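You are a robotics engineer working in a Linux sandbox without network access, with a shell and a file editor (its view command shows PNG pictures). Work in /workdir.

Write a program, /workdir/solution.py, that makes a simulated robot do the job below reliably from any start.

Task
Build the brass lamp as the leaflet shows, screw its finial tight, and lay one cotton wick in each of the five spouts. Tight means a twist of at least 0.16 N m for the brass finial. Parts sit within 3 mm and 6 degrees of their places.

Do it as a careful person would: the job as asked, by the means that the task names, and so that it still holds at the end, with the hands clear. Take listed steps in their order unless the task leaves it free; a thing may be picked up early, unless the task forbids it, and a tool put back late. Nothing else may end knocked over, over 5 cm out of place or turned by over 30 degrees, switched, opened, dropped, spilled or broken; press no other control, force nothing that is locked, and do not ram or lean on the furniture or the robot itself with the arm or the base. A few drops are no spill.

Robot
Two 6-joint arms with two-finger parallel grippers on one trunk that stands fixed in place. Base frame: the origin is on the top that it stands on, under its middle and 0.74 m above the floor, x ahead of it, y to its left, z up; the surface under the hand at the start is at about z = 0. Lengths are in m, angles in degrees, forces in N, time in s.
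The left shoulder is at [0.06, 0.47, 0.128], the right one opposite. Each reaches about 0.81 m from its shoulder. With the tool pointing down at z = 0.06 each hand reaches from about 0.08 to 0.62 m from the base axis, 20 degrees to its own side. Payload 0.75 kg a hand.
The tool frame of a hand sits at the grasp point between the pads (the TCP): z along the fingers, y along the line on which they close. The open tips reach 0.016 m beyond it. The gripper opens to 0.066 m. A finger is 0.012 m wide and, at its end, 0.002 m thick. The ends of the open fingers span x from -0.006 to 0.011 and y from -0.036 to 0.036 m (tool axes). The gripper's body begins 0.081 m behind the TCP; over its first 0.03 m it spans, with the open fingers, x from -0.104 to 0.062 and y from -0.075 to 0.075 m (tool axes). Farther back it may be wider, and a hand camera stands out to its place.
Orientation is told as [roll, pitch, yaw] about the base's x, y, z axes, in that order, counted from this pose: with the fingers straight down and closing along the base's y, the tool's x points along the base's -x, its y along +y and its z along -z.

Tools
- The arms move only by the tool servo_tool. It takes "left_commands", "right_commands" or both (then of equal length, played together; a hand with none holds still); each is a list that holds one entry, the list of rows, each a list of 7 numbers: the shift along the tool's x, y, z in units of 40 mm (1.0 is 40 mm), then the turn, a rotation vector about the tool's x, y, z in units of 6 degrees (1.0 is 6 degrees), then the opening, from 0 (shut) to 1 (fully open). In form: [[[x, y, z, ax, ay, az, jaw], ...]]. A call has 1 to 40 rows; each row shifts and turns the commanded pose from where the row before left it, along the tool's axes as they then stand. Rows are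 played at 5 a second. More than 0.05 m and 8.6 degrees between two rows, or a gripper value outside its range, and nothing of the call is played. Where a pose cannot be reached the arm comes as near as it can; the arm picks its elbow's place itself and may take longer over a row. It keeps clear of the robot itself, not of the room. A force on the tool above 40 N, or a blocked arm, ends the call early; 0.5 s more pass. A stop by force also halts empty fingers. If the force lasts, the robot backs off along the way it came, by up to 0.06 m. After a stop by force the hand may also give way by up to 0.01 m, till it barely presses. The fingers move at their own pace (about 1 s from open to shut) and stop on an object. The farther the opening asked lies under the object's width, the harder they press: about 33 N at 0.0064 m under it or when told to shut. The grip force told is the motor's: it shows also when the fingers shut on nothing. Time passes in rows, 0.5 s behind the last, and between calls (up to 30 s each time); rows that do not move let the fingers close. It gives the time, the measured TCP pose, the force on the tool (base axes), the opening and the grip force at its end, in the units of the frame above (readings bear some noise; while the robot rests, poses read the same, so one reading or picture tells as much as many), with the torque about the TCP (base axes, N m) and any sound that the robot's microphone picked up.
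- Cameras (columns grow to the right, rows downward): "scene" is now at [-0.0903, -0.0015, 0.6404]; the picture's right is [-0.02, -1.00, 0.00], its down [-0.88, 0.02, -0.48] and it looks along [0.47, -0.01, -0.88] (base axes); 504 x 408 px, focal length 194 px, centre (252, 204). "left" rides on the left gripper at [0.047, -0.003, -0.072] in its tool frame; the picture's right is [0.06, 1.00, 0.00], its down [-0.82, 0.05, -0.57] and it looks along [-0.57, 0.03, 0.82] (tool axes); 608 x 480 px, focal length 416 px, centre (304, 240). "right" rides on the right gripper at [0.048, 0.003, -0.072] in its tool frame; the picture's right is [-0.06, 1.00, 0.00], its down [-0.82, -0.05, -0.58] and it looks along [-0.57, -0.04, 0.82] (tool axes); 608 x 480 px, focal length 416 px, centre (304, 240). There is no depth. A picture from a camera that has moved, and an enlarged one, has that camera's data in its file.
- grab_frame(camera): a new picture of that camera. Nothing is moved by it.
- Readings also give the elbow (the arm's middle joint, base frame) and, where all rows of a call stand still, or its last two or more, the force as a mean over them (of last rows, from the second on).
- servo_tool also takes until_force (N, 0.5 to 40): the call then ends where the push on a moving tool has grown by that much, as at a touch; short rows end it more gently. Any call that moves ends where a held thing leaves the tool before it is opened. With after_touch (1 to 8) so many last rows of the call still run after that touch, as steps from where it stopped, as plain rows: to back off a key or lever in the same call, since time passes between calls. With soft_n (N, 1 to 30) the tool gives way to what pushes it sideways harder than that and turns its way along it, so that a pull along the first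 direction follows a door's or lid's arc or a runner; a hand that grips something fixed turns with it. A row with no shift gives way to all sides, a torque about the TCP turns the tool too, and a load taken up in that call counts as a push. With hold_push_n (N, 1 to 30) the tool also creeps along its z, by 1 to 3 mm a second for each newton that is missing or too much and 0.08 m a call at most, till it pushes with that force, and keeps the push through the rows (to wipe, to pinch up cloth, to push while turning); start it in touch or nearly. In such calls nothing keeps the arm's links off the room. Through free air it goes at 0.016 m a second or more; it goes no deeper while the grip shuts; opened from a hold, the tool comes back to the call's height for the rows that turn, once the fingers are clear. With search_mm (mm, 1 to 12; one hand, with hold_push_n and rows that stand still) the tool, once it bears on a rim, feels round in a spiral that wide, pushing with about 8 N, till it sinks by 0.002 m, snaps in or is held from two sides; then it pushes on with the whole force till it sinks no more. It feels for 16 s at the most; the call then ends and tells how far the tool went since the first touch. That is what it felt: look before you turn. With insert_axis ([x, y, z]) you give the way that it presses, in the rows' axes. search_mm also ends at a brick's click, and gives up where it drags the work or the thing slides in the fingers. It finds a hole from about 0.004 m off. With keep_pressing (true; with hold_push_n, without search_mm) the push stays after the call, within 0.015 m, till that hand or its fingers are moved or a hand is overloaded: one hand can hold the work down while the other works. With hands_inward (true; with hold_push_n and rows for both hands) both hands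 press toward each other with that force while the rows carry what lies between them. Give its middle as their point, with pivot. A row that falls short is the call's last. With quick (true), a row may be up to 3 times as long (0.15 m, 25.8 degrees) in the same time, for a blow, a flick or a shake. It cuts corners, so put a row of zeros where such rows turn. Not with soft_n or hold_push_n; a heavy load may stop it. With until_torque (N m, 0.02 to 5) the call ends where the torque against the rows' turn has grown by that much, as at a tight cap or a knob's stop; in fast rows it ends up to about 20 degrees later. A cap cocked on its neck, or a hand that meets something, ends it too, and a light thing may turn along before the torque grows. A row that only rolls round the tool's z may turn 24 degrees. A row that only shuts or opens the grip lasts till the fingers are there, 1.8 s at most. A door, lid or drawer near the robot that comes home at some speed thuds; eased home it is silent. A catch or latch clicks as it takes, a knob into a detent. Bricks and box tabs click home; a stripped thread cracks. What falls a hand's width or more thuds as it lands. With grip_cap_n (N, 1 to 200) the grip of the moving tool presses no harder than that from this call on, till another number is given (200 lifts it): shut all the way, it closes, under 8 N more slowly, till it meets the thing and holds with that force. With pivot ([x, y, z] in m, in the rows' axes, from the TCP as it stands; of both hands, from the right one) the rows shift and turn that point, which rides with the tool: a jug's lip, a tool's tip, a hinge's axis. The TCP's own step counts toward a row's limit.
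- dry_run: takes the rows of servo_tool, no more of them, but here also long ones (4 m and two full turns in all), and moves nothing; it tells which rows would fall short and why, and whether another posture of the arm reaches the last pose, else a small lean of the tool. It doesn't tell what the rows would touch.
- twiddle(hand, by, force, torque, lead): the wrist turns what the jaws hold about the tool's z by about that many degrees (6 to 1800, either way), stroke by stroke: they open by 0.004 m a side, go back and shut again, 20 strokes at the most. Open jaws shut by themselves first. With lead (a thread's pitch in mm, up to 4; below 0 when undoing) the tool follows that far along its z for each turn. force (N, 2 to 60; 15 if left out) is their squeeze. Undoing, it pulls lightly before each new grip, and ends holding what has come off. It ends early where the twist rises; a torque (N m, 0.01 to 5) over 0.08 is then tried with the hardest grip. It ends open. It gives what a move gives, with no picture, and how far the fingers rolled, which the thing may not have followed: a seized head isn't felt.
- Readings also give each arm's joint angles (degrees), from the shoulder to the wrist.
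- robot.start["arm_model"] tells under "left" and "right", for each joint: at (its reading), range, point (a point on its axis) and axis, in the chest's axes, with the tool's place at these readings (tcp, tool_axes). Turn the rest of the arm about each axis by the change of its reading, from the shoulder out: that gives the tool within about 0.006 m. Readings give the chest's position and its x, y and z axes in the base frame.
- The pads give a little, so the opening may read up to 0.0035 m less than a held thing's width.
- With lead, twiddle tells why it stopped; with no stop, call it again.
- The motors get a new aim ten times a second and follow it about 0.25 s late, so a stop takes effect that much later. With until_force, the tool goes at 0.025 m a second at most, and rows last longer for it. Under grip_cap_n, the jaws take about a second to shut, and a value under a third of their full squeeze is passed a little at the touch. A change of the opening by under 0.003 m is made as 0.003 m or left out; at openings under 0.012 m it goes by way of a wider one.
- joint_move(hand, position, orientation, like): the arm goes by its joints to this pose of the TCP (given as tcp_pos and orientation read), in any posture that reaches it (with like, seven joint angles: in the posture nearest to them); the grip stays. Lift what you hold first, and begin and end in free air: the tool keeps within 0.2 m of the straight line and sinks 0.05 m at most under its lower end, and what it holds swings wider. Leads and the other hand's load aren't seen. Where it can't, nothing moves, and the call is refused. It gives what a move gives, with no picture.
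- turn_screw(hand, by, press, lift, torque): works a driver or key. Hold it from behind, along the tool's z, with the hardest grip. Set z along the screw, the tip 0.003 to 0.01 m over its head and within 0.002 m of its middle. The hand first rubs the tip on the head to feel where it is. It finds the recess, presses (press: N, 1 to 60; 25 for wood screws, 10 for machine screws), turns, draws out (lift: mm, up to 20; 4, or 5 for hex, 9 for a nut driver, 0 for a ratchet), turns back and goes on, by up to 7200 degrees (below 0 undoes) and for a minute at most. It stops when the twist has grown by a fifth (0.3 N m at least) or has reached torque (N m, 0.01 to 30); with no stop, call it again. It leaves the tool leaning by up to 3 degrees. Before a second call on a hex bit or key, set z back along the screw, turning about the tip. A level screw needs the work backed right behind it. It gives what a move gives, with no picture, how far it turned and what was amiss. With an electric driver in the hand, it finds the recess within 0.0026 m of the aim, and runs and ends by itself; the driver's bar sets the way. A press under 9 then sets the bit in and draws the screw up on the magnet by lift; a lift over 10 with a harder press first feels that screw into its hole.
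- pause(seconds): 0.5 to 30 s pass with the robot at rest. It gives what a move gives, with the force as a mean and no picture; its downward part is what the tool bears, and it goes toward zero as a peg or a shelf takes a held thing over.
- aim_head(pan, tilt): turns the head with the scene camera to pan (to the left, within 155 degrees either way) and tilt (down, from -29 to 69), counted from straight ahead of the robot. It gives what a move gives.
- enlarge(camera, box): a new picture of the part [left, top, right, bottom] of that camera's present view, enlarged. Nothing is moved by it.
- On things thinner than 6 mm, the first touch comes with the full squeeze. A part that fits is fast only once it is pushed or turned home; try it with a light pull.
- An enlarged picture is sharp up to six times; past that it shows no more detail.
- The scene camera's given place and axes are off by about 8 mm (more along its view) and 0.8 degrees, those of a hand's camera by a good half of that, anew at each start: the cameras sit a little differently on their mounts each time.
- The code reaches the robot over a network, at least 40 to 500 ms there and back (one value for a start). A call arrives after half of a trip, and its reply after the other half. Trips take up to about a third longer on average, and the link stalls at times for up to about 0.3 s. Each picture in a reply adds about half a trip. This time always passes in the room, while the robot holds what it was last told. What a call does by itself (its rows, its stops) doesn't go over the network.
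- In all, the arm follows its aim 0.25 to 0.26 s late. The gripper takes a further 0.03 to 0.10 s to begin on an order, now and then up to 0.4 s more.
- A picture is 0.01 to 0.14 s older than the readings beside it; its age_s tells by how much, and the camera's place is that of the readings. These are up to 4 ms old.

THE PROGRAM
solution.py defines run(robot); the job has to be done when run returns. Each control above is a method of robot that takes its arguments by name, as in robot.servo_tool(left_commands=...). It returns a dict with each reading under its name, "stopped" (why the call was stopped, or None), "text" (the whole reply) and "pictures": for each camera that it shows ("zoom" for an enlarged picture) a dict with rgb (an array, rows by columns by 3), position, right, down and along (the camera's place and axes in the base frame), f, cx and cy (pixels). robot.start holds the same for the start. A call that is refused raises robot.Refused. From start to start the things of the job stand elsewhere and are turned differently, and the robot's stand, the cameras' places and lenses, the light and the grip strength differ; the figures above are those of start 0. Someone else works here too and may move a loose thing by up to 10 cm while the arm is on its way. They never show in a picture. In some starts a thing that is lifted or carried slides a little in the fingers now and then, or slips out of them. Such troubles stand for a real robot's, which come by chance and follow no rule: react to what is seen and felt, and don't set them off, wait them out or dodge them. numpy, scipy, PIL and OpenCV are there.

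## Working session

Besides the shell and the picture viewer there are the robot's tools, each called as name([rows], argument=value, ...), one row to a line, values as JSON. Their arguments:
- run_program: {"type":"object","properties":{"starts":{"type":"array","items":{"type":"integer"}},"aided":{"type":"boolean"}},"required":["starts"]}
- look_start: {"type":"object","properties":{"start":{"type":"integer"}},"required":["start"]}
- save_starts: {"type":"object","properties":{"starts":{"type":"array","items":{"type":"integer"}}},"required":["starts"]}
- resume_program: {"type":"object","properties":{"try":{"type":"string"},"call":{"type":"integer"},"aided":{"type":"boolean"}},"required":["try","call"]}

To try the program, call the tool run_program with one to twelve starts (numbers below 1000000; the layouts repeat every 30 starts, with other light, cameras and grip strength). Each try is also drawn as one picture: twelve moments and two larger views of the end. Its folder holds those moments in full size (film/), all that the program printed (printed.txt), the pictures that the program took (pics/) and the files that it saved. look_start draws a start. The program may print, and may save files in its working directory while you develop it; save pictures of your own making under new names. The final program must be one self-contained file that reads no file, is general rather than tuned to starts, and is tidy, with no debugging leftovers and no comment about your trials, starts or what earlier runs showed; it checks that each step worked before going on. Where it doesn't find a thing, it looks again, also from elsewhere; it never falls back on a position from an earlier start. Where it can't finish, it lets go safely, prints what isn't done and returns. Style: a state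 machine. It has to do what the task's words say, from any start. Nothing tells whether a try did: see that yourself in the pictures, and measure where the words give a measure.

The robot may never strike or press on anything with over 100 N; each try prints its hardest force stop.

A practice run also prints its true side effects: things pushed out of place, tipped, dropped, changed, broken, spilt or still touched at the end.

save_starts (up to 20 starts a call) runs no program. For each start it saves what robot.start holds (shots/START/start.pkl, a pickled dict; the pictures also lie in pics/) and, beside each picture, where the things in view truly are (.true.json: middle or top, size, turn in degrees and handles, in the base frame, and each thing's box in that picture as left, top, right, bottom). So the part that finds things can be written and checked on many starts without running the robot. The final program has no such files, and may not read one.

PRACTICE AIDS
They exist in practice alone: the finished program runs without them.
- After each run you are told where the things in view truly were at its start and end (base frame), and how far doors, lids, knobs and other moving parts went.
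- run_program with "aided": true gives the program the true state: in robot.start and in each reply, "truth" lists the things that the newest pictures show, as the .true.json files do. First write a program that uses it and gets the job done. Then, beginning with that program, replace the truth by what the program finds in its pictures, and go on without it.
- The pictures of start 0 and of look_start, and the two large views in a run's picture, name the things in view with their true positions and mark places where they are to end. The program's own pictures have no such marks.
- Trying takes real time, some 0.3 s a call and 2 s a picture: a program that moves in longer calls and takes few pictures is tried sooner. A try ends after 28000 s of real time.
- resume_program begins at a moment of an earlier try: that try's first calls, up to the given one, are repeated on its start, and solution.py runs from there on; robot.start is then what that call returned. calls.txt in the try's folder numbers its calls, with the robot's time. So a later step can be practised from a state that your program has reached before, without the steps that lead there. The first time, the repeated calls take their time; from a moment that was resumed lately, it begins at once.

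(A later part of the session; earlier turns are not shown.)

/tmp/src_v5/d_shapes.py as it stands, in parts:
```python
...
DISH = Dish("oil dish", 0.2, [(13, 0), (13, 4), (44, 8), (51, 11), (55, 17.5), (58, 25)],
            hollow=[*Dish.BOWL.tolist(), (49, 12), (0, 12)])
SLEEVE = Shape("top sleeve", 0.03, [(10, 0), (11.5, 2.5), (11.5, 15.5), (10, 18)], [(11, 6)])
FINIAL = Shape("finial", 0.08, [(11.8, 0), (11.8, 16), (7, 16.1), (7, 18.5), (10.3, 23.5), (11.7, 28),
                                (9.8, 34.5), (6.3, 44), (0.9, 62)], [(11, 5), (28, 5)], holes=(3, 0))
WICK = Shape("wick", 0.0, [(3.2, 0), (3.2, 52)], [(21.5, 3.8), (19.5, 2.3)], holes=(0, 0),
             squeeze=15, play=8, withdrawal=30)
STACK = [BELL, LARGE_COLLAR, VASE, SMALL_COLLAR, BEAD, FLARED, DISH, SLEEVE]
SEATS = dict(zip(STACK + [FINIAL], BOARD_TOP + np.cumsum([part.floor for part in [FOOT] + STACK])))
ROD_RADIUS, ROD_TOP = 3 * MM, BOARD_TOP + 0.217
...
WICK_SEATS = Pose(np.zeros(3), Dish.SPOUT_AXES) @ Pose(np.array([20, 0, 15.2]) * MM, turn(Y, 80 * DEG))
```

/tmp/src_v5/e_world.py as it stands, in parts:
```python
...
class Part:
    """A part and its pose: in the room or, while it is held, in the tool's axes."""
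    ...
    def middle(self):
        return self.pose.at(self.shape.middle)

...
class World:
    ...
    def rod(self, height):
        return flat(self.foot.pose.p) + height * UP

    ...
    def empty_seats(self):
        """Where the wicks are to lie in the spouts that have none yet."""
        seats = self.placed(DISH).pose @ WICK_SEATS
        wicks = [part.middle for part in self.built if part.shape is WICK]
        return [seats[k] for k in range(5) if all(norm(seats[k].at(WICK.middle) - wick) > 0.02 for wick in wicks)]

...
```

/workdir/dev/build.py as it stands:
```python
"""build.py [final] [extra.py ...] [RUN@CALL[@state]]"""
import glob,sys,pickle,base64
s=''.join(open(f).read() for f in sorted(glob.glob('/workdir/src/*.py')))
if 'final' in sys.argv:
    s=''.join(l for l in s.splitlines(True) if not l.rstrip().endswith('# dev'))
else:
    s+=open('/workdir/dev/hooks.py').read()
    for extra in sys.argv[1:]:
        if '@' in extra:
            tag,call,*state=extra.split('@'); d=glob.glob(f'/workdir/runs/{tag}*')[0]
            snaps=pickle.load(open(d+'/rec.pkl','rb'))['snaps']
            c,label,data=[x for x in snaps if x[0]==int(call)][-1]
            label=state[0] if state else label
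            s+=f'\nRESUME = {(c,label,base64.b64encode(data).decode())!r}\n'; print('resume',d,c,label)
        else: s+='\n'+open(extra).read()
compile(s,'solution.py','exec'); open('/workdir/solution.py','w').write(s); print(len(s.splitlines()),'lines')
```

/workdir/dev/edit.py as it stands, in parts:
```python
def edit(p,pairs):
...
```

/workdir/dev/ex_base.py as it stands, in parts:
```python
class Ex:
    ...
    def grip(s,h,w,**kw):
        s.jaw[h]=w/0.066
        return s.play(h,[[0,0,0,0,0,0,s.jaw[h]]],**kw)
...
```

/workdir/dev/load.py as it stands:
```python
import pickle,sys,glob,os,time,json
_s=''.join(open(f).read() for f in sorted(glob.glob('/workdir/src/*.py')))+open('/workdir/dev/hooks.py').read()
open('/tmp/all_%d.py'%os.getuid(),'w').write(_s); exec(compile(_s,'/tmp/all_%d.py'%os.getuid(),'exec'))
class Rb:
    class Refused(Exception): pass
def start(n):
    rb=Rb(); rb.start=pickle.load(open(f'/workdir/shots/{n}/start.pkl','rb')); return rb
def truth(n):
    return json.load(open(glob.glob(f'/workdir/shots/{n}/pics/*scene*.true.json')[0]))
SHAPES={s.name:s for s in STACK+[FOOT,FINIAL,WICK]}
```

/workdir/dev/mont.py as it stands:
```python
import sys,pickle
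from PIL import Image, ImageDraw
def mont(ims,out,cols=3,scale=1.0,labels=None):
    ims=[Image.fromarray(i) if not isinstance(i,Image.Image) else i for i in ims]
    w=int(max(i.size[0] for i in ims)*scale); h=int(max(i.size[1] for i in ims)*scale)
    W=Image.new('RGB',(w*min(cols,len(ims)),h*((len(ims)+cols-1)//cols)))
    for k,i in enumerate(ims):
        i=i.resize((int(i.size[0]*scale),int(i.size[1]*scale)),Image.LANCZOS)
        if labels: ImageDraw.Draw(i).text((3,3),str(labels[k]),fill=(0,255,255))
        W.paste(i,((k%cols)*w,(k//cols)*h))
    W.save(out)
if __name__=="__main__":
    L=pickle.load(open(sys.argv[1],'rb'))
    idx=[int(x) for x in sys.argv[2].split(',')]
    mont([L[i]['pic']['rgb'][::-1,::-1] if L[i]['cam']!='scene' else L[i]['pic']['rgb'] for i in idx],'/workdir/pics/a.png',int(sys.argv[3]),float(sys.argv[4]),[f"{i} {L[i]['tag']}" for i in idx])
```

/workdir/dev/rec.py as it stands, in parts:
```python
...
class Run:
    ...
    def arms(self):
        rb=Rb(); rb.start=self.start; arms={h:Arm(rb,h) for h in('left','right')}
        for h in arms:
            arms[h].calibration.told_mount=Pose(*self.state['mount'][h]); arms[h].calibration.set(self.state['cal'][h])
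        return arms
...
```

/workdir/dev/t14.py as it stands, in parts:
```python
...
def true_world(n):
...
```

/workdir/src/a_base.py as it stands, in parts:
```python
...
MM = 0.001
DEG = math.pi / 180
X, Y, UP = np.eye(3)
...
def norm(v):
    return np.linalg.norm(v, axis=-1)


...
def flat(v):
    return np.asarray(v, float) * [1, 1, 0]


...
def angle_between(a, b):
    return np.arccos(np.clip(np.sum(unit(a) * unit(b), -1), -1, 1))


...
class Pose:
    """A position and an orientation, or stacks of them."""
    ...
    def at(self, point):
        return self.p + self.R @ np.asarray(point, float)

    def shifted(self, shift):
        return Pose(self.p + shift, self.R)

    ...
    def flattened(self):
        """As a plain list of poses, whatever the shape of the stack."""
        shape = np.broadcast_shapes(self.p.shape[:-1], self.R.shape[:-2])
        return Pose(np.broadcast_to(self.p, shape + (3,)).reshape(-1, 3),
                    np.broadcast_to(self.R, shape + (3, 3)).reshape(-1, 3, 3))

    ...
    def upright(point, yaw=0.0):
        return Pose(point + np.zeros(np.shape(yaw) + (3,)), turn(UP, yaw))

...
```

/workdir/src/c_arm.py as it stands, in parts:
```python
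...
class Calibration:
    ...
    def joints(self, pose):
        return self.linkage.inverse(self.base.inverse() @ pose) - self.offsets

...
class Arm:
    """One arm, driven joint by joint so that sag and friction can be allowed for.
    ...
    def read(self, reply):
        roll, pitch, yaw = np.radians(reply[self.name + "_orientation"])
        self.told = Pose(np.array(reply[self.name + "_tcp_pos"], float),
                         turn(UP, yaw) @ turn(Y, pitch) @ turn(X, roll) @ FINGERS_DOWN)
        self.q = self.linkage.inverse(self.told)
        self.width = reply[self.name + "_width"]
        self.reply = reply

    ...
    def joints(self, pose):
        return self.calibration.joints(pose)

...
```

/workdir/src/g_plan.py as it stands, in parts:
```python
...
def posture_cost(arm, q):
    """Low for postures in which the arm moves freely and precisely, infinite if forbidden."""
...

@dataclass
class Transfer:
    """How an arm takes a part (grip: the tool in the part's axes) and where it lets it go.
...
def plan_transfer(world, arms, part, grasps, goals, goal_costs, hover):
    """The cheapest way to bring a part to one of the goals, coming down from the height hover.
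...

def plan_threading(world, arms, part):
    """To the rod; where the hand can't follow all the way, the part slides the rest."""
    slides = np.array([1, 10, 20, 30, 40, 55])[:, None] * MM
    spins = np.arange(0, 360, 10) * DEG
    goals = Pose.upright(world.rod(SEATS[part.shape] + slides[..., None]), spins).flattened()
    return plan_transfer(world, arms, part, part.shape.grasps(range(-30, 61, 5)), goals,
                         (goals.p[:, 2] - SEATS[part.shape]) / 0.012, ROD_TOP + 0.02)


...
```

```bash
cd /workdir; cat > /tmp/e1.py <<'EOF'
exec(open('/workdir/dev/edit.py').read())
edit('src/g_plan.py', [
 (("def plan_threading(", "@dataclass\nclass Stroke"), '''def spout_costs(world, arms, yaws):
    """For each turn of the dish on the rod, how hard its farthest spout is to reach with a wick."""
    seats = Pose.upright(world.rod(SEATS[DISH] + 0.04), yaws)[:, None] @ WICK_SEATS
    costs = []
    for tilt, roll in itertools.product((-90, -75, 75, 90), (-20, -10, 0, 10, 20)):
        rolled = Pose.upright(np.zeros(3), (roll + 180 * (tilt < 0)) * DEG)
        tools = seats @ rolled @ next(WICK.grasps([tilt]))[0]
        costs += [posture_cost(arm, arm.joints(tools)) + (roll / 12) ** 2 for arm in arms]
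    return np.minimum(np.min(costs, 0), 12).max(1)


def plan_threading(world, arms, part):
    """To the rod; where the hand can't follow all the way, the part slides the rest."""
    slides = np.array([1, 10, 20, 30, 40, 55])[:, None] * MM
    spins = np.arange(0, 360, 10) * DEG
    goals = Pose.upright(world.rod(SEATS[part.shape] + slides[..., None]), spins).flattened()
    costs = slides / 0.012 + (spout_costs(world, arms, spins) if part.shape is DISH else 0 * spins)
    return plan_transfer(world, arms, part, part.shape.grasps(range(-30, 61, 5)), goals,
                         costs.ravel(), ROD_TOP + 0.02)


def plan_wick(world, arms, wick, seat):
    """To its seat in the dish, rolled about its length if that helps.

    The deeper grip is preferred, and a higher drop is the last resort.
    """
    goals = seat @ Pose.upright(np.zeros(3), np.arange(0, 360, 10) * DEG)
    tilts = [*range(-90, -44, 5), *range(45, 96, 5)]
    grasps = list(WICK.grasps(tilts))
    deep, shallow, best = grasps[:len(tilts)], grasps[len(tilts):], None
    for some, drop, cost in ((deep, 0.7, 0), (shallow, 0.7, 1.5), (shallow, 4, 6)):
        if best is None or best.cost > 2 * cost:
            plan = plan_transfer(world, arms, wick, some, goals.shifted(drop * MM * UP), cost,
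                                 seat.p[2] + 0.04)
            best = min(filter(None, (best, plan)), key=lambda plan: plan.cost, default=None)
    return best


'''),
])
EOF
cat dev/edit.py; python /tmp/e1.py; sed -n '/^def spout_costs/,/^class Stroke/p' src/g_plan.py | tail -12
cat > dev/t56.py <<'EOF'
exec(open('/workdir/dev/t14.py').read().split("if __name__")[0])
for n in map(int,sys.argv[1:]):
    W=true_world(n); rb=start(n); arms=[Arm(rb,h) for h in('left','right')]
    yaws=np.arange(0,72,4)*DEG
    print(n,W.rod(0)[:2],np.round(spout_costs(W,arms,yaws),1))
EOF
python dev/t56.py 2 3 5 11 15 19 21 23 7 26 12 22 0
```

```text
def edit(p,pairs):
    p='/workdir/'+p; s=open(p).read()
    for old,new in pairs:
        if isinstance(old,tuple):
            i=s.index(old[0]); j=s.index(old[1],i) if old[1] else len(s); s=s[:i]+new+s[j:]
        else:
            assert s.count(old)==1,(p,old,s.count(old)); s=s.replace(old,new)
    open(p,'w').write(s)
    grasps = list(WICK.grasps(tilts))
    deep, shallow, best = grasps[:len(tilts)], grasps[len(tilts):], None
    for some, drop, cost in ((deep, 0.7, 0), (shallow, 0.7, 1.5), (shallow, 4, 6)):
        if best is None or best.cost > 2 * cost:
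            plan = plan_transfer(world, arms, wick, some, goals.shifted(drop * MM * UP), cost,
                                 seat.p[2] + 0.04)
            best = min(filter(None, (best, plan)), key=lambda plan: plan.cost, default=None)
    return best


@dataclass
class Stroke:
2 [0.38 0.03] [ 3.   3.   3.2  3.4  3.6  4.   4.5  5.2 12.  12.  12.  12.   6.   5.   4.3  3.7  3.2  3. ]
3 [ 0.38 -0.03] [ 3.   3.   3.2  3.8  4.4  5.1  6.2 12.  12.  12.  12.   5.4  4.6  4.1  3.7  3.5  3.3  3.1]
5 [ 0.38 -0.02] [2.8 3.1 3.6 4.2 4.9 5.8 5.4 5.2 5.1 5.  5.1 4.3 3.8 3.4 3.1 2.9 2.8 2.8]
11 [0.38 0.03] [ 3.   3.1  3.2  3.4  3.7  4.   4.5  5.2 12.  12.  12.  12.   6.   5.   4.3  3.7  3.2  3. ]
15 [ 0.38 -0.02] [2.8 3.1 3.6 4.2 4.9 5.8 5.4 5.2 5.1 5.1 5.1 4.3 3.8 3.4 3.1 2.9 2.8 2.8]
19 [ 0.38 -0.02] [2.8 3.1 3.6 4.2 4.9 5.8 5.4 5.2 5.1 5.1 5.1 4.3 3.8 3.4 3.1 2.9 2.8 2.8]
21 [ 0.38 -0.02] [2.8 3.1 3.6 4.2 4.9 5.8 5.4 5.2 5.1 5.  5.1 4.3 3.8 3.4 3.1 2.9 2.8 2.8]
23 [0.37 0.03] [2.8 2.8 2.9 3.1 3.3 3.7 4.1 4.7 5.5 5.7 5.7 5.8 5.7 4.8 4.1 3.5 3.  2.9]
7 [0.38 0.08] [ 1.9  2.3  2.7  3.3  5.2 12.   5.8  3.6  3.   2.5  2.1  1.8  1.4  1.2  0.9  1.   1.3  1.6]
26 [0.38 0.08] [ 1.9  2.3  2.7  3.3  5.2 12.   5.8  3.6  3.   2.5  2.1  1.8  1.4  1.2  0.9  1.   1.3  1.6]
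12 [0.33 0.03] [1.6 1.8 2.1 2.5 2.8 2.8 2.8 2.8 2.8 2.8 2.8 2.4 2.1 1.7 1.6 1.5 1.5 1.5]
22 [0.33 0.1 ] [0. 0. 0. 0. 0. 0. 0. 0. 0. 0. 0. 0. 0. 0. 0. 0. 0. 0.]
0 [ 0.23 -0.02] [0. 0. 0. 0. 0. 0. 0. 0. 0. 0. 0. 0. 0. 0. 0. 0. 0. 0.]
```

```bash
cd /workdir; cat > dev/t53.py <<'EOF'
exec(open('/workdir/dev/t14.py').read().split("if __name__")[0])
rng=np.random.default_rng(1)
for n in map(int,sys.argv[1:]):
    W=true_world(n); rb=start(n); arms=[Arm(rb,h) for h in('left','right')]
    dish=[p for p in W.loose if p.shape is DISH][0]
    W.loose=[p for p in W.loose if p.shape in (WICK,DISH,SLEEVE,FINIAL)]
    for s in STACK[:6]: W.built.append(Part(s,Pose.upright(W.rod(SEATS[s]))))
    D=plan_threading(W,arms,dish); yaw=math.atan2(D.goal.R[1,0],D.goal.R[0,0])%(72*DEG)
    W.loose=[p for p in W.loose if p.shape is WICK]
    for s in STACK[6:]+[FINIAL]: W.built.append(Part(s,Pose.upright(W.rod(SEATS[s]),yaw)))
    out=[]; t0=time.time()
    while W.empty_seats():
        seat=max(W.empty_seats(),key=lambda seat:norm(seat.at(WICK.middle)-arms[1].linkage.shoulder))
        P=None
        for w in sorted(W.loose,key=lambda p:-p.middle[1]):
            P=plan_wick(W,arms,w,seat)
            if P: break
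        out.append('%s %3.0f c%.1f'%(P.arm.name[0],angle_between(P.grip.axis,-UP)/DEG,P.cost) if P else 'NONE')
        W.loose.remove(w); W.built.append(Part(WICK,seat))
    print(n,'yaw %2.0f'%(yaw/DEG),D.arm.name[0],'c%.1f'%D.cost,np.degrees(D.arm.joints(D.goal@D.grip)).round(),W.rod(0)[:2],out,'%.0fs'%(time.time()-t0),flush=True)
EOF
(OMP_NUM_THREADS=1 python dev/t53.py $(seq 0 14) > /tmp/o1 &  OMP_NUM_THREADS=1 python dev/t53.py $(seq 15 29) > /tmp/o2; wait); cat /tmp/o1 /tmp/o2;  OMP_NUM_THREADS=1 python dev/t54.py 11 | head -8
```

```text
0 yaw 16 r c0.5 [ 85.  11.  80. -23.  83. -25.] [ 0.23 -0.02] ['r  90 c1.4', 'r  90 c1.2', 'r  95 c1.4', 'r  90 c1.4', 'r  85 c2.0'] 4s
1 yaw 36 r c0.5 [ 78.  26.  59. -17.  80. -54.] [0.28 0.08] ['l  85 c2.0', 'l  85 c2.7', 'l  90 c3.4', 'l  75 c4.0', 'r  65 c4.3'] 8s
2 yaw 68 r c3.5 [ 67.  24.  62. -14.  71. -27.] [0.38 0.03] ['l  75 c3.8', 'l  90 c9.4', 'l  75 c6.1', 'r  70 c5.1', 'r  70 c4.9'] 12s
3 yaw  6 r c3.6 [ 65.  16.  74. -15.  73. -37.] [ 0.38 -0.03] ['l  75 c9.8', 'r  90 c5.1', 'r  80 c4.5', 'r  75 c2.3', 'r  75 c2.0'] 7s
4 yaw 36 r c0.5 [ 77.  25.  59. -14.  77. -42.] [0.28 0.08] ['l  85 c2.0', 'l  85 c2.7', 'l  90 c3.4', 'l  75 c4.0', 'r  65 c4.3'] 7s
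5 yaw 66 r c3.3 [ 54.  10.  81.   2.  66. -96.] [ 0.38 -0.02] ['l  75 c9.3', 'r  90 c4.7', 'r  80 c4.6', 'r  75 c2.3', 'r  75 c2.1'] 9s
6 yaw 36 r c0.5 [ 78.  26.  59. -17.  80. -54.] [0.28 0.08] ['l  85 c2.0', 'l  85 c2.7', 'l  90 c3.4', 'l  75 c4.0', 'r  65 c4.3'] 7s
7 yaw 56 r c1.7 [52. 28. 58. 25. 71. 85.] [0.38 0.08] ['l  85 c2.8', 'l  80 c2.7', 'l  95 c4.1', 'l  75 c5.6', 'l  90 c8.7'] 8s
8 yaw 36 r c0.5 [ 78.  26.  59. -17.  80. -54.] [0.28 0.08] ['l  85 c2.0', 'l  85 c2.7', 'l  90 c3.4', 'l  75 c4.0', 'r  65 c4.3'] 8s
9 yaw 26 r c1.2 [ 67.   3.  91.  -9.  64. -55.] [ 0.32 -0.04] ['r  95 c2.1', 'r  95 c1.8', 'r  75 c1.7', 'r  75 c1.5', 'r  80 c1.5'] 4s
10 yaw  4 r c0.6 [ 70.  25.  60. -11.  72. -86.] [0.31 0.09] ['l  90 c2.0', 'l  90 c2.3', 'l  75 c3.2', 'l  95 c4.5', 'l  80 c5.6'] 8s
11 yaw 68 r c3.5 [ 67.  24.  62. -14.  71. -27.] [0.38 0.03] ['l  75 c3.8', 'l  90 c9.4', 'l  75 c6.1', 'r  70 c5.1', 'r  70 c4.9'] 13s
12 yaw 68 r c2.1 [ 74.  24.  61. -18.  78. -20.] [0.33 0.03] ['l  75 c3.2', 'l  90 c4.4', 'r  90 c5.2', 'r  75 c3.6', 'r  65 c3.1'] 8s
13 yaw 68 r c2.1 [ 74.  24.  61. -18.  78. -20.] [0.33 0.03] ['l  75 c3.2', 'l  90 c4.4', 'r  90 c5.3', 'r  75 c3.6', 'r  65 c3.1'] 10s
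14 yaw 14 r c0.7 [ 70.  26.  59. -12.  71. -95.] [0.31 0.11] ['l  85 c2.2', 'l  90 c2.4', 'l  85 c3.4', 'l  90 c5.3', 'l  75 c6.2'] 9s
15 yaw 66 r c3.3 [ 56.  10.  82.  -4.  65. -91.] [ 0.38 -0.02] ['l  75 c9.3', 'r  90 c4.7', 'r  80 c4.6', 'r  75 c2.3', 'r  75 c2.1'] 8s
16 yaw 16 r c1.2 [ 80.  23.  62. -22.  86. -32.] [0.28 0.03] ['l  85 c3.1', 'l  95 c3.8', 'r  90 c4.6', 'r  75 c2.0', 'r  75 c2.2'] 8s
17 yaw 46 r c0.5 [ 73.  20.  67.  -8.  72. -69.] [0.28 0.08] ['l  90 c2.0', 'l  85 c2.7', 'l  90 c3.4', 'l  75 c4.0', 'r  65 c4.7'] 8s
18 yaw 16 r c0.5 [ 70.   6.  88. -21.  75. -39.] [ 0.33 -0.07] ['r  90 c1.4', 'r  90 c1.2', 'r  85 c1.3', 'r  90 c1.4', 'r  85 c2.1'] 4s
19 yaw 68 r c3.3 [ 66.  17.  72. -16.  72. -27.] [ 0.38 -0.02] ['l  75 c9.3', 'r  90 c4.7', 'r  80 c4.6', 'r  75 c2.3', 'r  75 c2.1'] 8s
20 yaw 16 r c1.2 [ 81.  13.  78. -22.  82. -29.] [ 0.26 -0.02] ['r  95 c1.5', 'r  95 c1.8', 'r  95 c2.2', 'r  85 c1.4', 'r  80 c1.7'] 4s
21 yaw 68 r c3.3 [ 66.  17.  72. -16.  72. -27.] [ 0.38 -0.02] ['l  75 c9.3', 'r  90 c4.7', 'r  80 c4.6', 'r  75 c2.3', 'r  75 c2.1'] 8s
22 yaw 24 r c0.7 [  65.   27.   58.   -5.   68. -111.] [0.33 0.1 ] ['l  90 c2.4', 'l  95 c2.5', 'l  85 c3.4', 'l  95 c5.4', 'l  85 c7.9'] 7s
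23 yaw  4 r c3.3 [48. 25. 59. 17. 80. 54.] [0.37 0.03] ['l  75 c3.7', 'l  85 c9.0', 'l  75 c6.1', 'r  75 c4.9', 'r  65 c4.7'] 13s
24 yaw 16 r c1.2 [ 79.  12.  79. -22.  81. -31.] [ 0.28 -0.02] ['r  95 c1.5', 'r  90 c1.9', 'r  85 c2.3', 'r  80 c1.4', 'r  80 c1.7'] 4s
25 yaw 36 r c0.5 [ 77.  25.  59. -14.  77. -42.] [0.28 0.08] ['l  85 c2.0', 'l  85 c2.7', 'l  90 c3.4', 'l  75 c4.0', 'r  65 c4.3'] 8s
26 yaw 56 r c1.7 [52. 28. 58. 25. 71. 85.] [0.38 0.08] ['l  85 c2.8', 'l  80 c2.7', 'l  95 c4.1', 'l  75 c5.6', 'l  90 c8.7'] 7s
27 yaw 36 r c0.5 [ 77.  24.  61. -17.  79. -54.] [0.28 0.07] ['l  85 c2.1', 'l  85 c2.7', 'l  90 c3.5', 'l  75 c4.8', 'r  65 c3.8'] 8s
28 yaw 16 r c1.2 [ 80.  23.  62. -22.  86. -32.] [0.28 0.03] ['l  85 c3.1', 'l  95 c3.8', 'r  90 c4.6', 'r  75 c2.0', 'r  75 c2.2'] 7s
29 yaw 16 r c1.2 [ 77.   9.  83. -19.  75. -33.] [ 0.28 -0.02] ['r  95 c1.5', 'r  90 c1.9', 'r  85 c2.3', 'r  80 c1.4', 'r  80 c1.7'] 4s
11 [0.38 0.03] [0.35 0.03]
    -60 r  70 c5.3
    -50 r  75 c6.3
    -40 r  80 c11.0 via right(right c3.5) -> r  85 c11.1
    -30 r  85 c11.0 via left(left c3.8) -> l  95 c11.6
    -20 l  90 c9.7 via left(left c3.8) -> l  90 c7.5
    -10 l  90 c7.9
    0 l  90 c7.2Traceback (most recent call last):
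  File "/workdir/dev/t54.py", line 20, in <module>
    print('   ',h,txt,flush=True)
    ~~~~~^^^^^^^^^^^^^^^^^^^^^^^^
BrokenPipeError: [Errno 32] Broken pipe
Exception ignored on flushing sys.stdout:
BrokenPipeError: [Errno 32] Broken pipe
```

```bash
cd /workdir; cat > dev/t57.py <<'EOF'
exec(open('/workdir/dev/rec.py').read().split("if __name__")[0])
for d in sorted(glob.glob('/workdir/runs/0*')):
    tag=os.path.basename(d)
    if int(tag[:3])<int(sys.argv[1]): continue
    try: r=Run(tag)
    except Exception as e: continue
    for i,(n,a,rep) in enumerate(r.record):
        if isinstance(rep,str): continue
        if rep.get('stopped') and 'held thing' in rep['stopped']:
            try:
                job=r.job(i+1); label=[s[1] for s in r.snaps if s[0]<=i][-1]
                arm=job.plan.arm; name=job.plan.part.shape.name
                p=np.array(rep[arm.name+'_tcp_pos']); first=[s[0] for s in r.snaps if s[0]<=i and s[1]=='pick'][-1]
                closed=[k for k in range(first,i+1) if r.record[k][1].get('grip_cap_n')]
                t0=r.record[closed[0]][2]['time'] if closed else 0
                print(tag,i+1,label,name,arm.name,'tcp',(p*1000).round(),'from rod %.0f'%(1000*norm(flat(p-job.world.rod(0)))),'from pick %.0f'%(1000*norm(flat(p-job.plan.part.middle))),'after %.1f s'%(rep['time']-t0),rep['stopped'][:90], 'thud' if 'thud' in rep['text'] else '')
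            except Exception as e: print(tag,i+1,'?',e)
EOF
python dev/t57.py 9
```

```text
009_start0 50 ? 'NoneType' object is not iterable
015_start1 444 screw finial left tcp [268.  72. 250.] from rod 5 from pick 148 after 975.3 s stopped in row 4 (left hand): the held thing left the tool; the commanded pose is now the  
015_start1 493 screw finial left tcp [274.  73. 252.] from rod 11 from pick 150 after 1058.1 s stopped in row 4 (left hand): the held thing left the tool; the commanded pose is now the  
015_start1 500 screw finial left tcp [274.  73. 251.] from rod 11 from pick 151 after 1069.7 s stopped in row 4 (left hand): the held thing left the tool; the commanded pose is now the  
015_start1 507 screw finial left tcp [275.  74. 250.] from rod 9 from pick 151 after 1081.4 s stopped in row 5 (left hand): the held thing left the tool; the commanded pose is now the  
015_start1 514 screw finial left tcp [284.  77. 246.] from rod 4 from pick 155 after 1093.7 s stopped in row 5 (left hand): the held thing left the tool; the commanded pose is now the  
015_start1 591 screw finial left tcp [300.  90. 247.] from rod 9 from pick 158 after 1218.6 s stopped in row 5 (left hand): the held thing left the tool; the commanded pose is now the  
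015_start13 328 pick oil dish right tcp [ 299. -138.   90.] from rod 171 from pick 62 after 662.3 s stopped in row 5 (right hand): the held thing left the tool; the commanded pose is now the 
015_start18 131 thread small collar left tcp [309.  77. 140.] from rod 143 from pick 114 after 271.1 s stopped in row 5 (left hand): the held thing left the tool; the commanded pose is now the  
015_start4 155 thread small collar left tcp [256. 235. 135.] from rod 165 from pick 70 after 312.8 s stopped in row 4 (left hand): the held thing left the tool; the commanded pose is now the  
015_start4 641 screw finial left tcp [269.  74. 242.] from rod 12 from pick 156 after 1229.6 s stopped in row 10 (left hand): the held thing left the tool; the commanded pose is now the 
015_start7 651 screw finial left tcp [359.  68. 249.] from rod 28 from pick 123 after 1317.9 s stopped in row 8 (left hand): the held thing left the tool; the commanded pose is now the  
016_start13 298 thread top sleeve right tcp [161. -46. 171.] from rod 188 from pick 90 after 637.2 s stopped in row 11 (right hand): the held thing left the tool; the commanded pose is now th 
016_start18 143 thread small collar left tcp [308.  54. 162.] from rod 120 from pick 133 after 295.0 s stopped in row 6 (left hand): the held thing left the tool; the commanded pose is now the  
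016_start7 221 thread oil dish right tcp [342.   3. 282.] from rod 70 from pick 144 after 449.4 s stopped in row 15 (right hand): the held thing left the tool; the commanded pose is now th thud
017_start45 208 pick oil dish right tcp [ 355. -199.   84.] from rod 191 from pick 63 after 2.4 s stopped in row 5 (right hand): the held thing left the tool; the commanded pose is now the 
```

```bash
cd /workdir; (OMP_NUM_THREADS=1 python dev/mock.py 23 > /tmp/o1 2>&1 &  OMP_NUM_THREADS=1 python dev/mock.py slide 19 > /tmp/o2 2>&1; wait); grep -E "RESULT|Setback|Error|Traceback|lamp is|Not done|mock touch" /tmp/o1 /tmp/o2 | head -30; python dev/build.py
```

```text
/tmp/o1:The lamp is built.
/tmp/o1:RESULT 23 built 14 tight True loose [] time 830 cpu 97 calls 493
/tmp/o2:The lamp is built.
/tmp/o2:RESULT 19 built 14 tight True loose [] time 895 cpu 94 calls 536
2754 lines
```

run_program(starts=[53,54,55,56,58,59,79,69,72,61,73,82])

```text
start 53: the program ran to its end; ended at 989 s after 541 calls; force stops 0; side effects: none; picture: runs/018_start53/film.png
truly, at the start (base frame, m): brass lamp foot middle [0.374, 0.027, 0.12], turned 90.0 degrees; brass bell piece middle [0.416, 0.302, 0.028], turned -152.0 degrees; brass large collar middle [0.26, 0.168, 0.018], turned 90.0 degrees; brass vase piece middle [0.444, 0.226, 0.035], turned -147.0 degrees; brass small collar middle [0.23, 0.277, 0.018], turned -84.0 degrees; brass stem bead middle [0.315, 0.278, 0.022], turned -20.0 degrees; brass flared piece middle [0.36, 0.173, 0.025], turned 83.0 degrees; brass top sleeve middle [0.164, -0.044, 0.009], turned 94.0 degrees; brass oil dish middle [0.409, -0.151, 0.025], turned -71.0 degrees; cotton wick middle [0.264, -0.077, 0.023], turned 0.0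 degrees; cotton wick middle [0.264, -0.112, 0.023], turned 0.0 degrees; cotton wick middle [0.263, -0.147, 0.023], turned 0.0 degrees; cotton wick middle [0.263, -0.182, 0.023], turned 0.0 degrees; cotton wick middle [0.263, -0.217, 0.023], turned 0.0 degrees; brass finial middle [0.26, 0.061, 0.024], turned -151.0 degrees; red work board middle [0.349, 0.028, 0.01], turned -90.0 degrees
truly, at the end (base frame, m): brass lamp foot middle [0.373, 0.028, 0.12], turned 90.0 degrees; brass bell piece middle [0.374, 0.028, 0.06], turned 174.0 degrees; brass large collar middle [0.373, 0.028, 0.081], turned 55.0 degrees; brass vase piece middle [0.374, 0.027, 0.109], turned 154.0 degrees; brass small collar middle [0.373, 0.028, 0.137], turned -125.0 degrees; brass top sleeve middle [0.373, 0.028, 0.209], turned 5.0 degrees; brass oil dish middle [0.376, 0.023, 0.2], turned -60.0 degrees; cotton wick middle [0.378, 0.073, 0.208], turned -95.0 degrees; cotton wick middle [0.417, 0.039, 0.208], turned -169.0 degrees; cotton wick middle [0.33, 0.046, 0.208], turned -24.0 degrees; cotton wick middle [0.398, -0.012, 0.208], turned 120.0 degrees; cotton wick middle [0.343, -0.007, 0.208], turned 49.0 degrees; brass finial middle [0.373, 0.028, 0.249], turned 180.0 degrees; orange t-shirt middle [0.63, -0.401, 0.036], its own corners (two of the hem, then the upper outer ends) [[0.709, -0.396, 0.005], [0.637, -0.405, 0.005], [0.581, -0.303, 0.005], [0.685, -0.478, 0.005]], the middle of its top edge [0.546, -0.378, 0.009], 20% lying open; laundry tub middle [0.633, -0.392, 0.035], turned -90.0 degrees; shallow tiffin tin middle [0.382, -0.672, 0.023], turned 90.0 degrees
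[-1.25  0.21  0.5 ]
[502   908]      settle [-0.47  0.92  0.5 ]
[505   911] STATE choose
[505   911] plan wick lay_wick right 3.73 tilt 65.00 goal [-13.12 -15.09 203.9 ] [ 65.   1. 133. -36.  40.  94.] [60. 29. 50. -3. 84. 13.]
[505   911] STATE pick
[507   918] close look [-1.85  0.96  0.  ] 0.17
[509   922]      settle [ 0.29 -0.6  -0.27]
[510   924] closed 6.10 6.40 17.40
[511   926] STATE lay_wick
[513   930] dish 0.46 140 [-1.28  1.05  1.09] [0.47 0.05 0.32] [ 0.47  0.4  -1.61]
[513   930] held wick 0.61 14 [-0.55 -0.03 -0.32]
[514   933]      settle [-1.43 -0.66  1.76]
[515   934]      settle [ 1.52  1.18 -0.87]
[516   935]      settle [-0.8   0.27  1.56]
[517   936]      settle [-0.21 -0.36  1.23]
[518   938]      settle [ 0.27  0.07 -0.06]
[521   940] STATE choose
[521   940] STATE inspect
[524   950] dish 0.92 285 [ 0.18  0.07 -1.42] [ 0.18 -0.52  0.03] [0.68 1.19 0.39]
[524   950]   wick score 0.92
[524   950]   wick score 0.91
[524   950]   wick score 0.87
[524   950]   wick score 0.86
[524   950]   wick score 0.77
[524   950]   wick off [-0.08  0.21  0.52] 0.20
[524   950]   wick off [ 0.03 -0.58  2.74] 0.76
[524   950]   wick off [0.01 1.   1.01] 0.20
[524   950]   wick off [0.01 0.59 1.13] 0.20
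[524   950]   wick off [-0.16  1.83 -0.96] 1.52
[524   950] STATE choose
[524   950] plan wick lay_wick left 3.19 tilt 65.00 goal [-18.41   7.82 203.9 ] [-59.  22.  62.   7.  85. -38.] [-60.  22.  62.   7.  85. -39.]
[524   950] STATE pick
[526   959] dish 0.61 112 [-0.44 -0.28 -0.27] [0.02 0.1  0.15] [0.68 1.19 0.39]
[528   963]      settle [-0.29  0.02  1.31]
[529   964]      settle [-0.2  -0.25 -0.3 ]
[530   965] closed 6.10 6.40 24.70
[531   967] STATE lay_wick
[533   968] dish 0.65 128 [ 0.22  0.33 -0.05] [-0.15 -0.1   0.1 ] [0.23 0.79 0.21]
[533   968] held wick 0.60 14 [-0.8   0.01 -1.35]
[534   970]      settle [-0.79 -0.94  0.22]
[535   972]      settle [-0.55  0.2   0.23]
[538   974] STATE choose
[538   974] STATE inspect
[540   981] dish 0.93 286 [ 0.45  0.32 -0.77] [ 0.2  -0.51 -0.  ] [0.38 1.1  0.03]
[540   981]   wick score 0.92
[540   981]   wick score 0.92
[540   981]   wick score 0.90
[540   981]   wick score 0.85
[540   981]   wick score 0.77
[540   981]   wick off [-0.08  0.21  0.52] 0.20
[540   981]   wick off [0.01 0.36 1.45] 0.20
[540   981]   wick off [0.01 1.   1.01] 0.20
[540   981]   wick off [0.01 0.59 1.13] 0.20
[540   981]   wick off [-0.16  1.83 -0.96] 1.52
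[540   981] STATE finish
The lamp is built.
[541   989] STATE end

start 54: the program ran to its end; ended at 1258 s after 585 calls; force stops 1, the hardest at 40 N; side effects: none; picture: runs/018_start54/film.png
truly, at the start (base frame, m): brass lamp foot middle [0.277, -0.022, 0.12], turned 90.0 degrees; brass bell piece middle [0.327, 0.221, 0.028], turned -20.0 degrees; brass large collar middle [0.101, 0.014, 0.013], turned 94.0 degrees; brass vase piece middle [0.32, 0.084, 0.035], turned -6.0 degrees; brass small collar middle [0.191, 0.175, 0.018], turned 106.0 degrees; brass stem bead middle [0.252, 0.174, 0.022], turned 159.0 degrees; brass flared piece middle [0.252, 0.116, 0.025], turned 90.0 degrees; brass top sleeve middle [0.164, -0.071, 0.021], turned -108.0 degrees; brass oil dish middle [0.305, -0.206, 0.025], turned -80.0 degrees; cotton wick middle [0.167, -0.127, 0.023], turned 0.0 degrees; cotton wick middle [0.167, -0.162, 0.023], turned 0.0 degrees; cotton wick middle [0.167, -0.197, 0.023], turned 0.0 degrees; cotton wick middle [0.167, -0.232, 0.023], turned 0.0 degrees; cotton wick middle [0.167, -0.267, 0.023], turned 0.0 degrees; brass finial middle [0.189, 0.121, 0.024], turned -172.0 degrees; red work board middle [0.252, -0.022, 0.01], turned -90.0 degrees
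truly, at the end (base frame, m): brass lamp foot middle [0.278, -0.024, 0.12], turned 90.0 degrees; brass bell piece middle [0.278, -0.025, 0.06], turned -52.0 degrees; brass large collar middle [0.279, -0.024, 0.081], turned 111.0 degrees; brass vase piece middle [0.278, -0.025, 0.109], turned -26.0 degrees; brass small collar middle [0.278, -0.025, 0.137], turned 171.0 degrees; brass flared piece middle [0.279, -0.024, 0.175], turned 29.0 degrees; brass top sleeve middle [0.279, -0.025, 0.209], turned -121.0 degrees; brass oil dish middle [0.283, -0.027, 0.2], turned -35.0 degrees; cotton wick middle [0.317, 0.003, 0.208], turned -143.0 degrees; cotton wick middle [0.264, 0.018, 0.208], turned -71.0 degrees; cotton wick middle [0.317, -0.051, 0.208], turned -36.0 degrees; cotton wick middle [0.234, -0.025, 0.208], turned -179.0 degrees; cotton wick middle [0.265, -0.07, 0.208], turned -107.0 degrees; brass finial middle [0.278, -0.024, 0.249], turned 81.0 degrees; orange t-shirt middle [0.53, -0.451, 0.036], its own corners (two of the hem, then the upper outer ends) [[0.609, -0.447, 0.005], [0.537, -0.455, 0.005], [0.481, -0.353, 0.005], [0.585, -0.528, 0.005]], the middle of its top edge [0.446, -0.428, 0.009], 20% lying open; laundry tub middle [0.533, -0.442, 0.035], turned -90.0 degrees
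535  1164]      settle [-0.11 -0.32 -0.33]
[536  1165] closed 6.10 6.40 18.50
[537  1167] STATE lay_wick
[539  1172] dish 0.76 99 [ 0.11  2.18 -1.51] [-0.35 -0.44  0.16] [ 0.39 -2.55 -0.23]
[539  1172] held wick 0.57 14 [-0.1 -0.  -0.8]
[540  1174]      settle [-0.38 -0.88  3.04]
[541  1176]      settle [0.54 0.62 0.83]
[542  1177]      settle [-0.44  0.08  1.86]
[543  1178]      settle [-0.11  0.02  0.13]
[546  1182] STATE choose
[546  1182] plan wick lay_wick right 1.78 tilt 85.00 goal [-20.    -0.25 203.9 ] [ 65.  -3. 134.   4.  49.  60.] [  68.   27.   53.    3.   99. -113.]
[546  1182] STATE pick
[548  1186] close look [-0.86 -0.16  0.  ] 179.63
[550  1190]      settle [-1.06 -1.89 -0.02]
[551  1191]      settle [-0.51 -0.91 -0.61]
[552  1192] closed 6.10 6.40 18.70
[553  1194] STATE lay_wick
[555  1202] dish 0.76 100 [ 0.92 -0.2  -0.31] [ 0.05 -0.33  0.14] [ 0.42 -0.13 -1.29]
[555  1202] held wick 0.74 14 [-0.23 -0.01 -0.76]
[556  1204]      settle [-0.95  0.17  2.6 ]
[557  1206]      settle [ 0.38 -0.33 -0.75]
[558  1207]      settle [ 0.55 -0.08  1.66]
[559  1208]      settle [-0.42  0.16  1.75]
[560  1210]      settle [-0.21 -0.05  0.44]
[563  1213] STATE choose
[563  1213] plan wick lay_wick right 1.60 tilt 80.00 goal [ -5.94 -19.1  203.9 ] [  58.   -7.  139.    9.   51. -129.] [65. 20. 64. -2. 93. -9.]
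[563  1213] STATE pick
[565  1217] close look [-2.96 -0.05  0.  ] 179.76
[567  1221]      settle [ 0.76 -0.14 -1.14]
[568  1222]      settle [0.55 1.66 0.71]
[569  1224]      settle [ 0.31 -0.26  0.47]
[570  1225] closed 6.10 6.40 18.90
[571  1227] STATE lay_wick
[573  1232] dish 0.72 120 [-0.83 -0.49  1.22] [ 0.04 -0.12  0.02] [ 1.22 -0.46 -1.87]
[573  1232] held wick 0.92 7 [-0.05  0.    1.57]
[574  1235]      settle [ 1.55 -1.02  0.51]
[575  1236]      settle [ 0.43 -0.08  1.24]
[576  1238]      settle [ 0.02 -0.98  1.14]
[577  1239]      settle [-0.29  0.24 -0.87]
[580  1242] STATE choose
[580  1242] STATE inspect
[583  1248] dish 0.94 286 [-0.08  0.24 -0.82] [ 0.26 -0.6   0.02] [ 0.37 -0.98 -0.71]
[583  1248]   wick score 0.93
[583  1248]   wick score 0.87
[583  1248]   wick score 0.86
[583  1248]   wick score 0.76
[583  1248]   wick score 0.73
[583  1248]   wick off [0.01 0.27 1.77] 0.20
[583  1248]   wick off [-0.16 -0.   -0.48] 0.35
[583  1248]   wick off [-0.16  0.35 -0.13] 0.35
[583  1248]   wick off [ 0.01 -0.79  1.03] 0.20
[583  1248]   wick off [-0.16  0.31 -0.47] 0.35
[583  1248] STATE finish
The lamp is built.
[585  1258] STATE end

start 55: the program ran to its end; ended at 1032 s after 492 calls; force stops 0; side effects: none; picture: runs/018_start55/film.png
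truly, at the start (base frame, m): brass lamp foot middle [0.277, 0.078, 0.12], turned 90.0 degrees; brass bell piece middle [0.331, 0.345, 0.028], turned 12.0 degrees; brass large collar middle [0.154, 0.209, 0.018], turned -45.0 degrees; brass vase piece middle [0.344, 0.261, 0.035], turned 175.0 degrees; brass small collar middle [0.141, 0.322, 0.018], turned -131.0 degrees; brass stem bead middle [0.219, 0.323, 0.022], turned 147.0 degrees; brass flared piece middle [0.231, 0.225, 0.025], turned -11.0 degrees; brass top sleeve middle [0.183, 0.077, 0.021], turned -35.0 degrees; brass oil dish middle [0.305, -0.107, 0.025], turned -80.0 degrees; cotton wick middle [0.167, -0.027, 0.023], turned 0.0 degrees; cotton wick middle [0.167, -0.062, 0.023], turned 0.0 degrees; cotton wick middle [0.167, -0.097, 0.023], turned 0.0 degrees; cotton wick middle [0.167, -0.132, 0.023], turned 0.0 degrees; cotton wick middle [0.167, -0.167, 0.023], turned 0.0 degrees; brass finial middle [0.057, 0.104, 0.012], turned 16.0 degrees; brass lamp leaflet middle [0.515, 0.063, 0.133], turned -89.0 degrees
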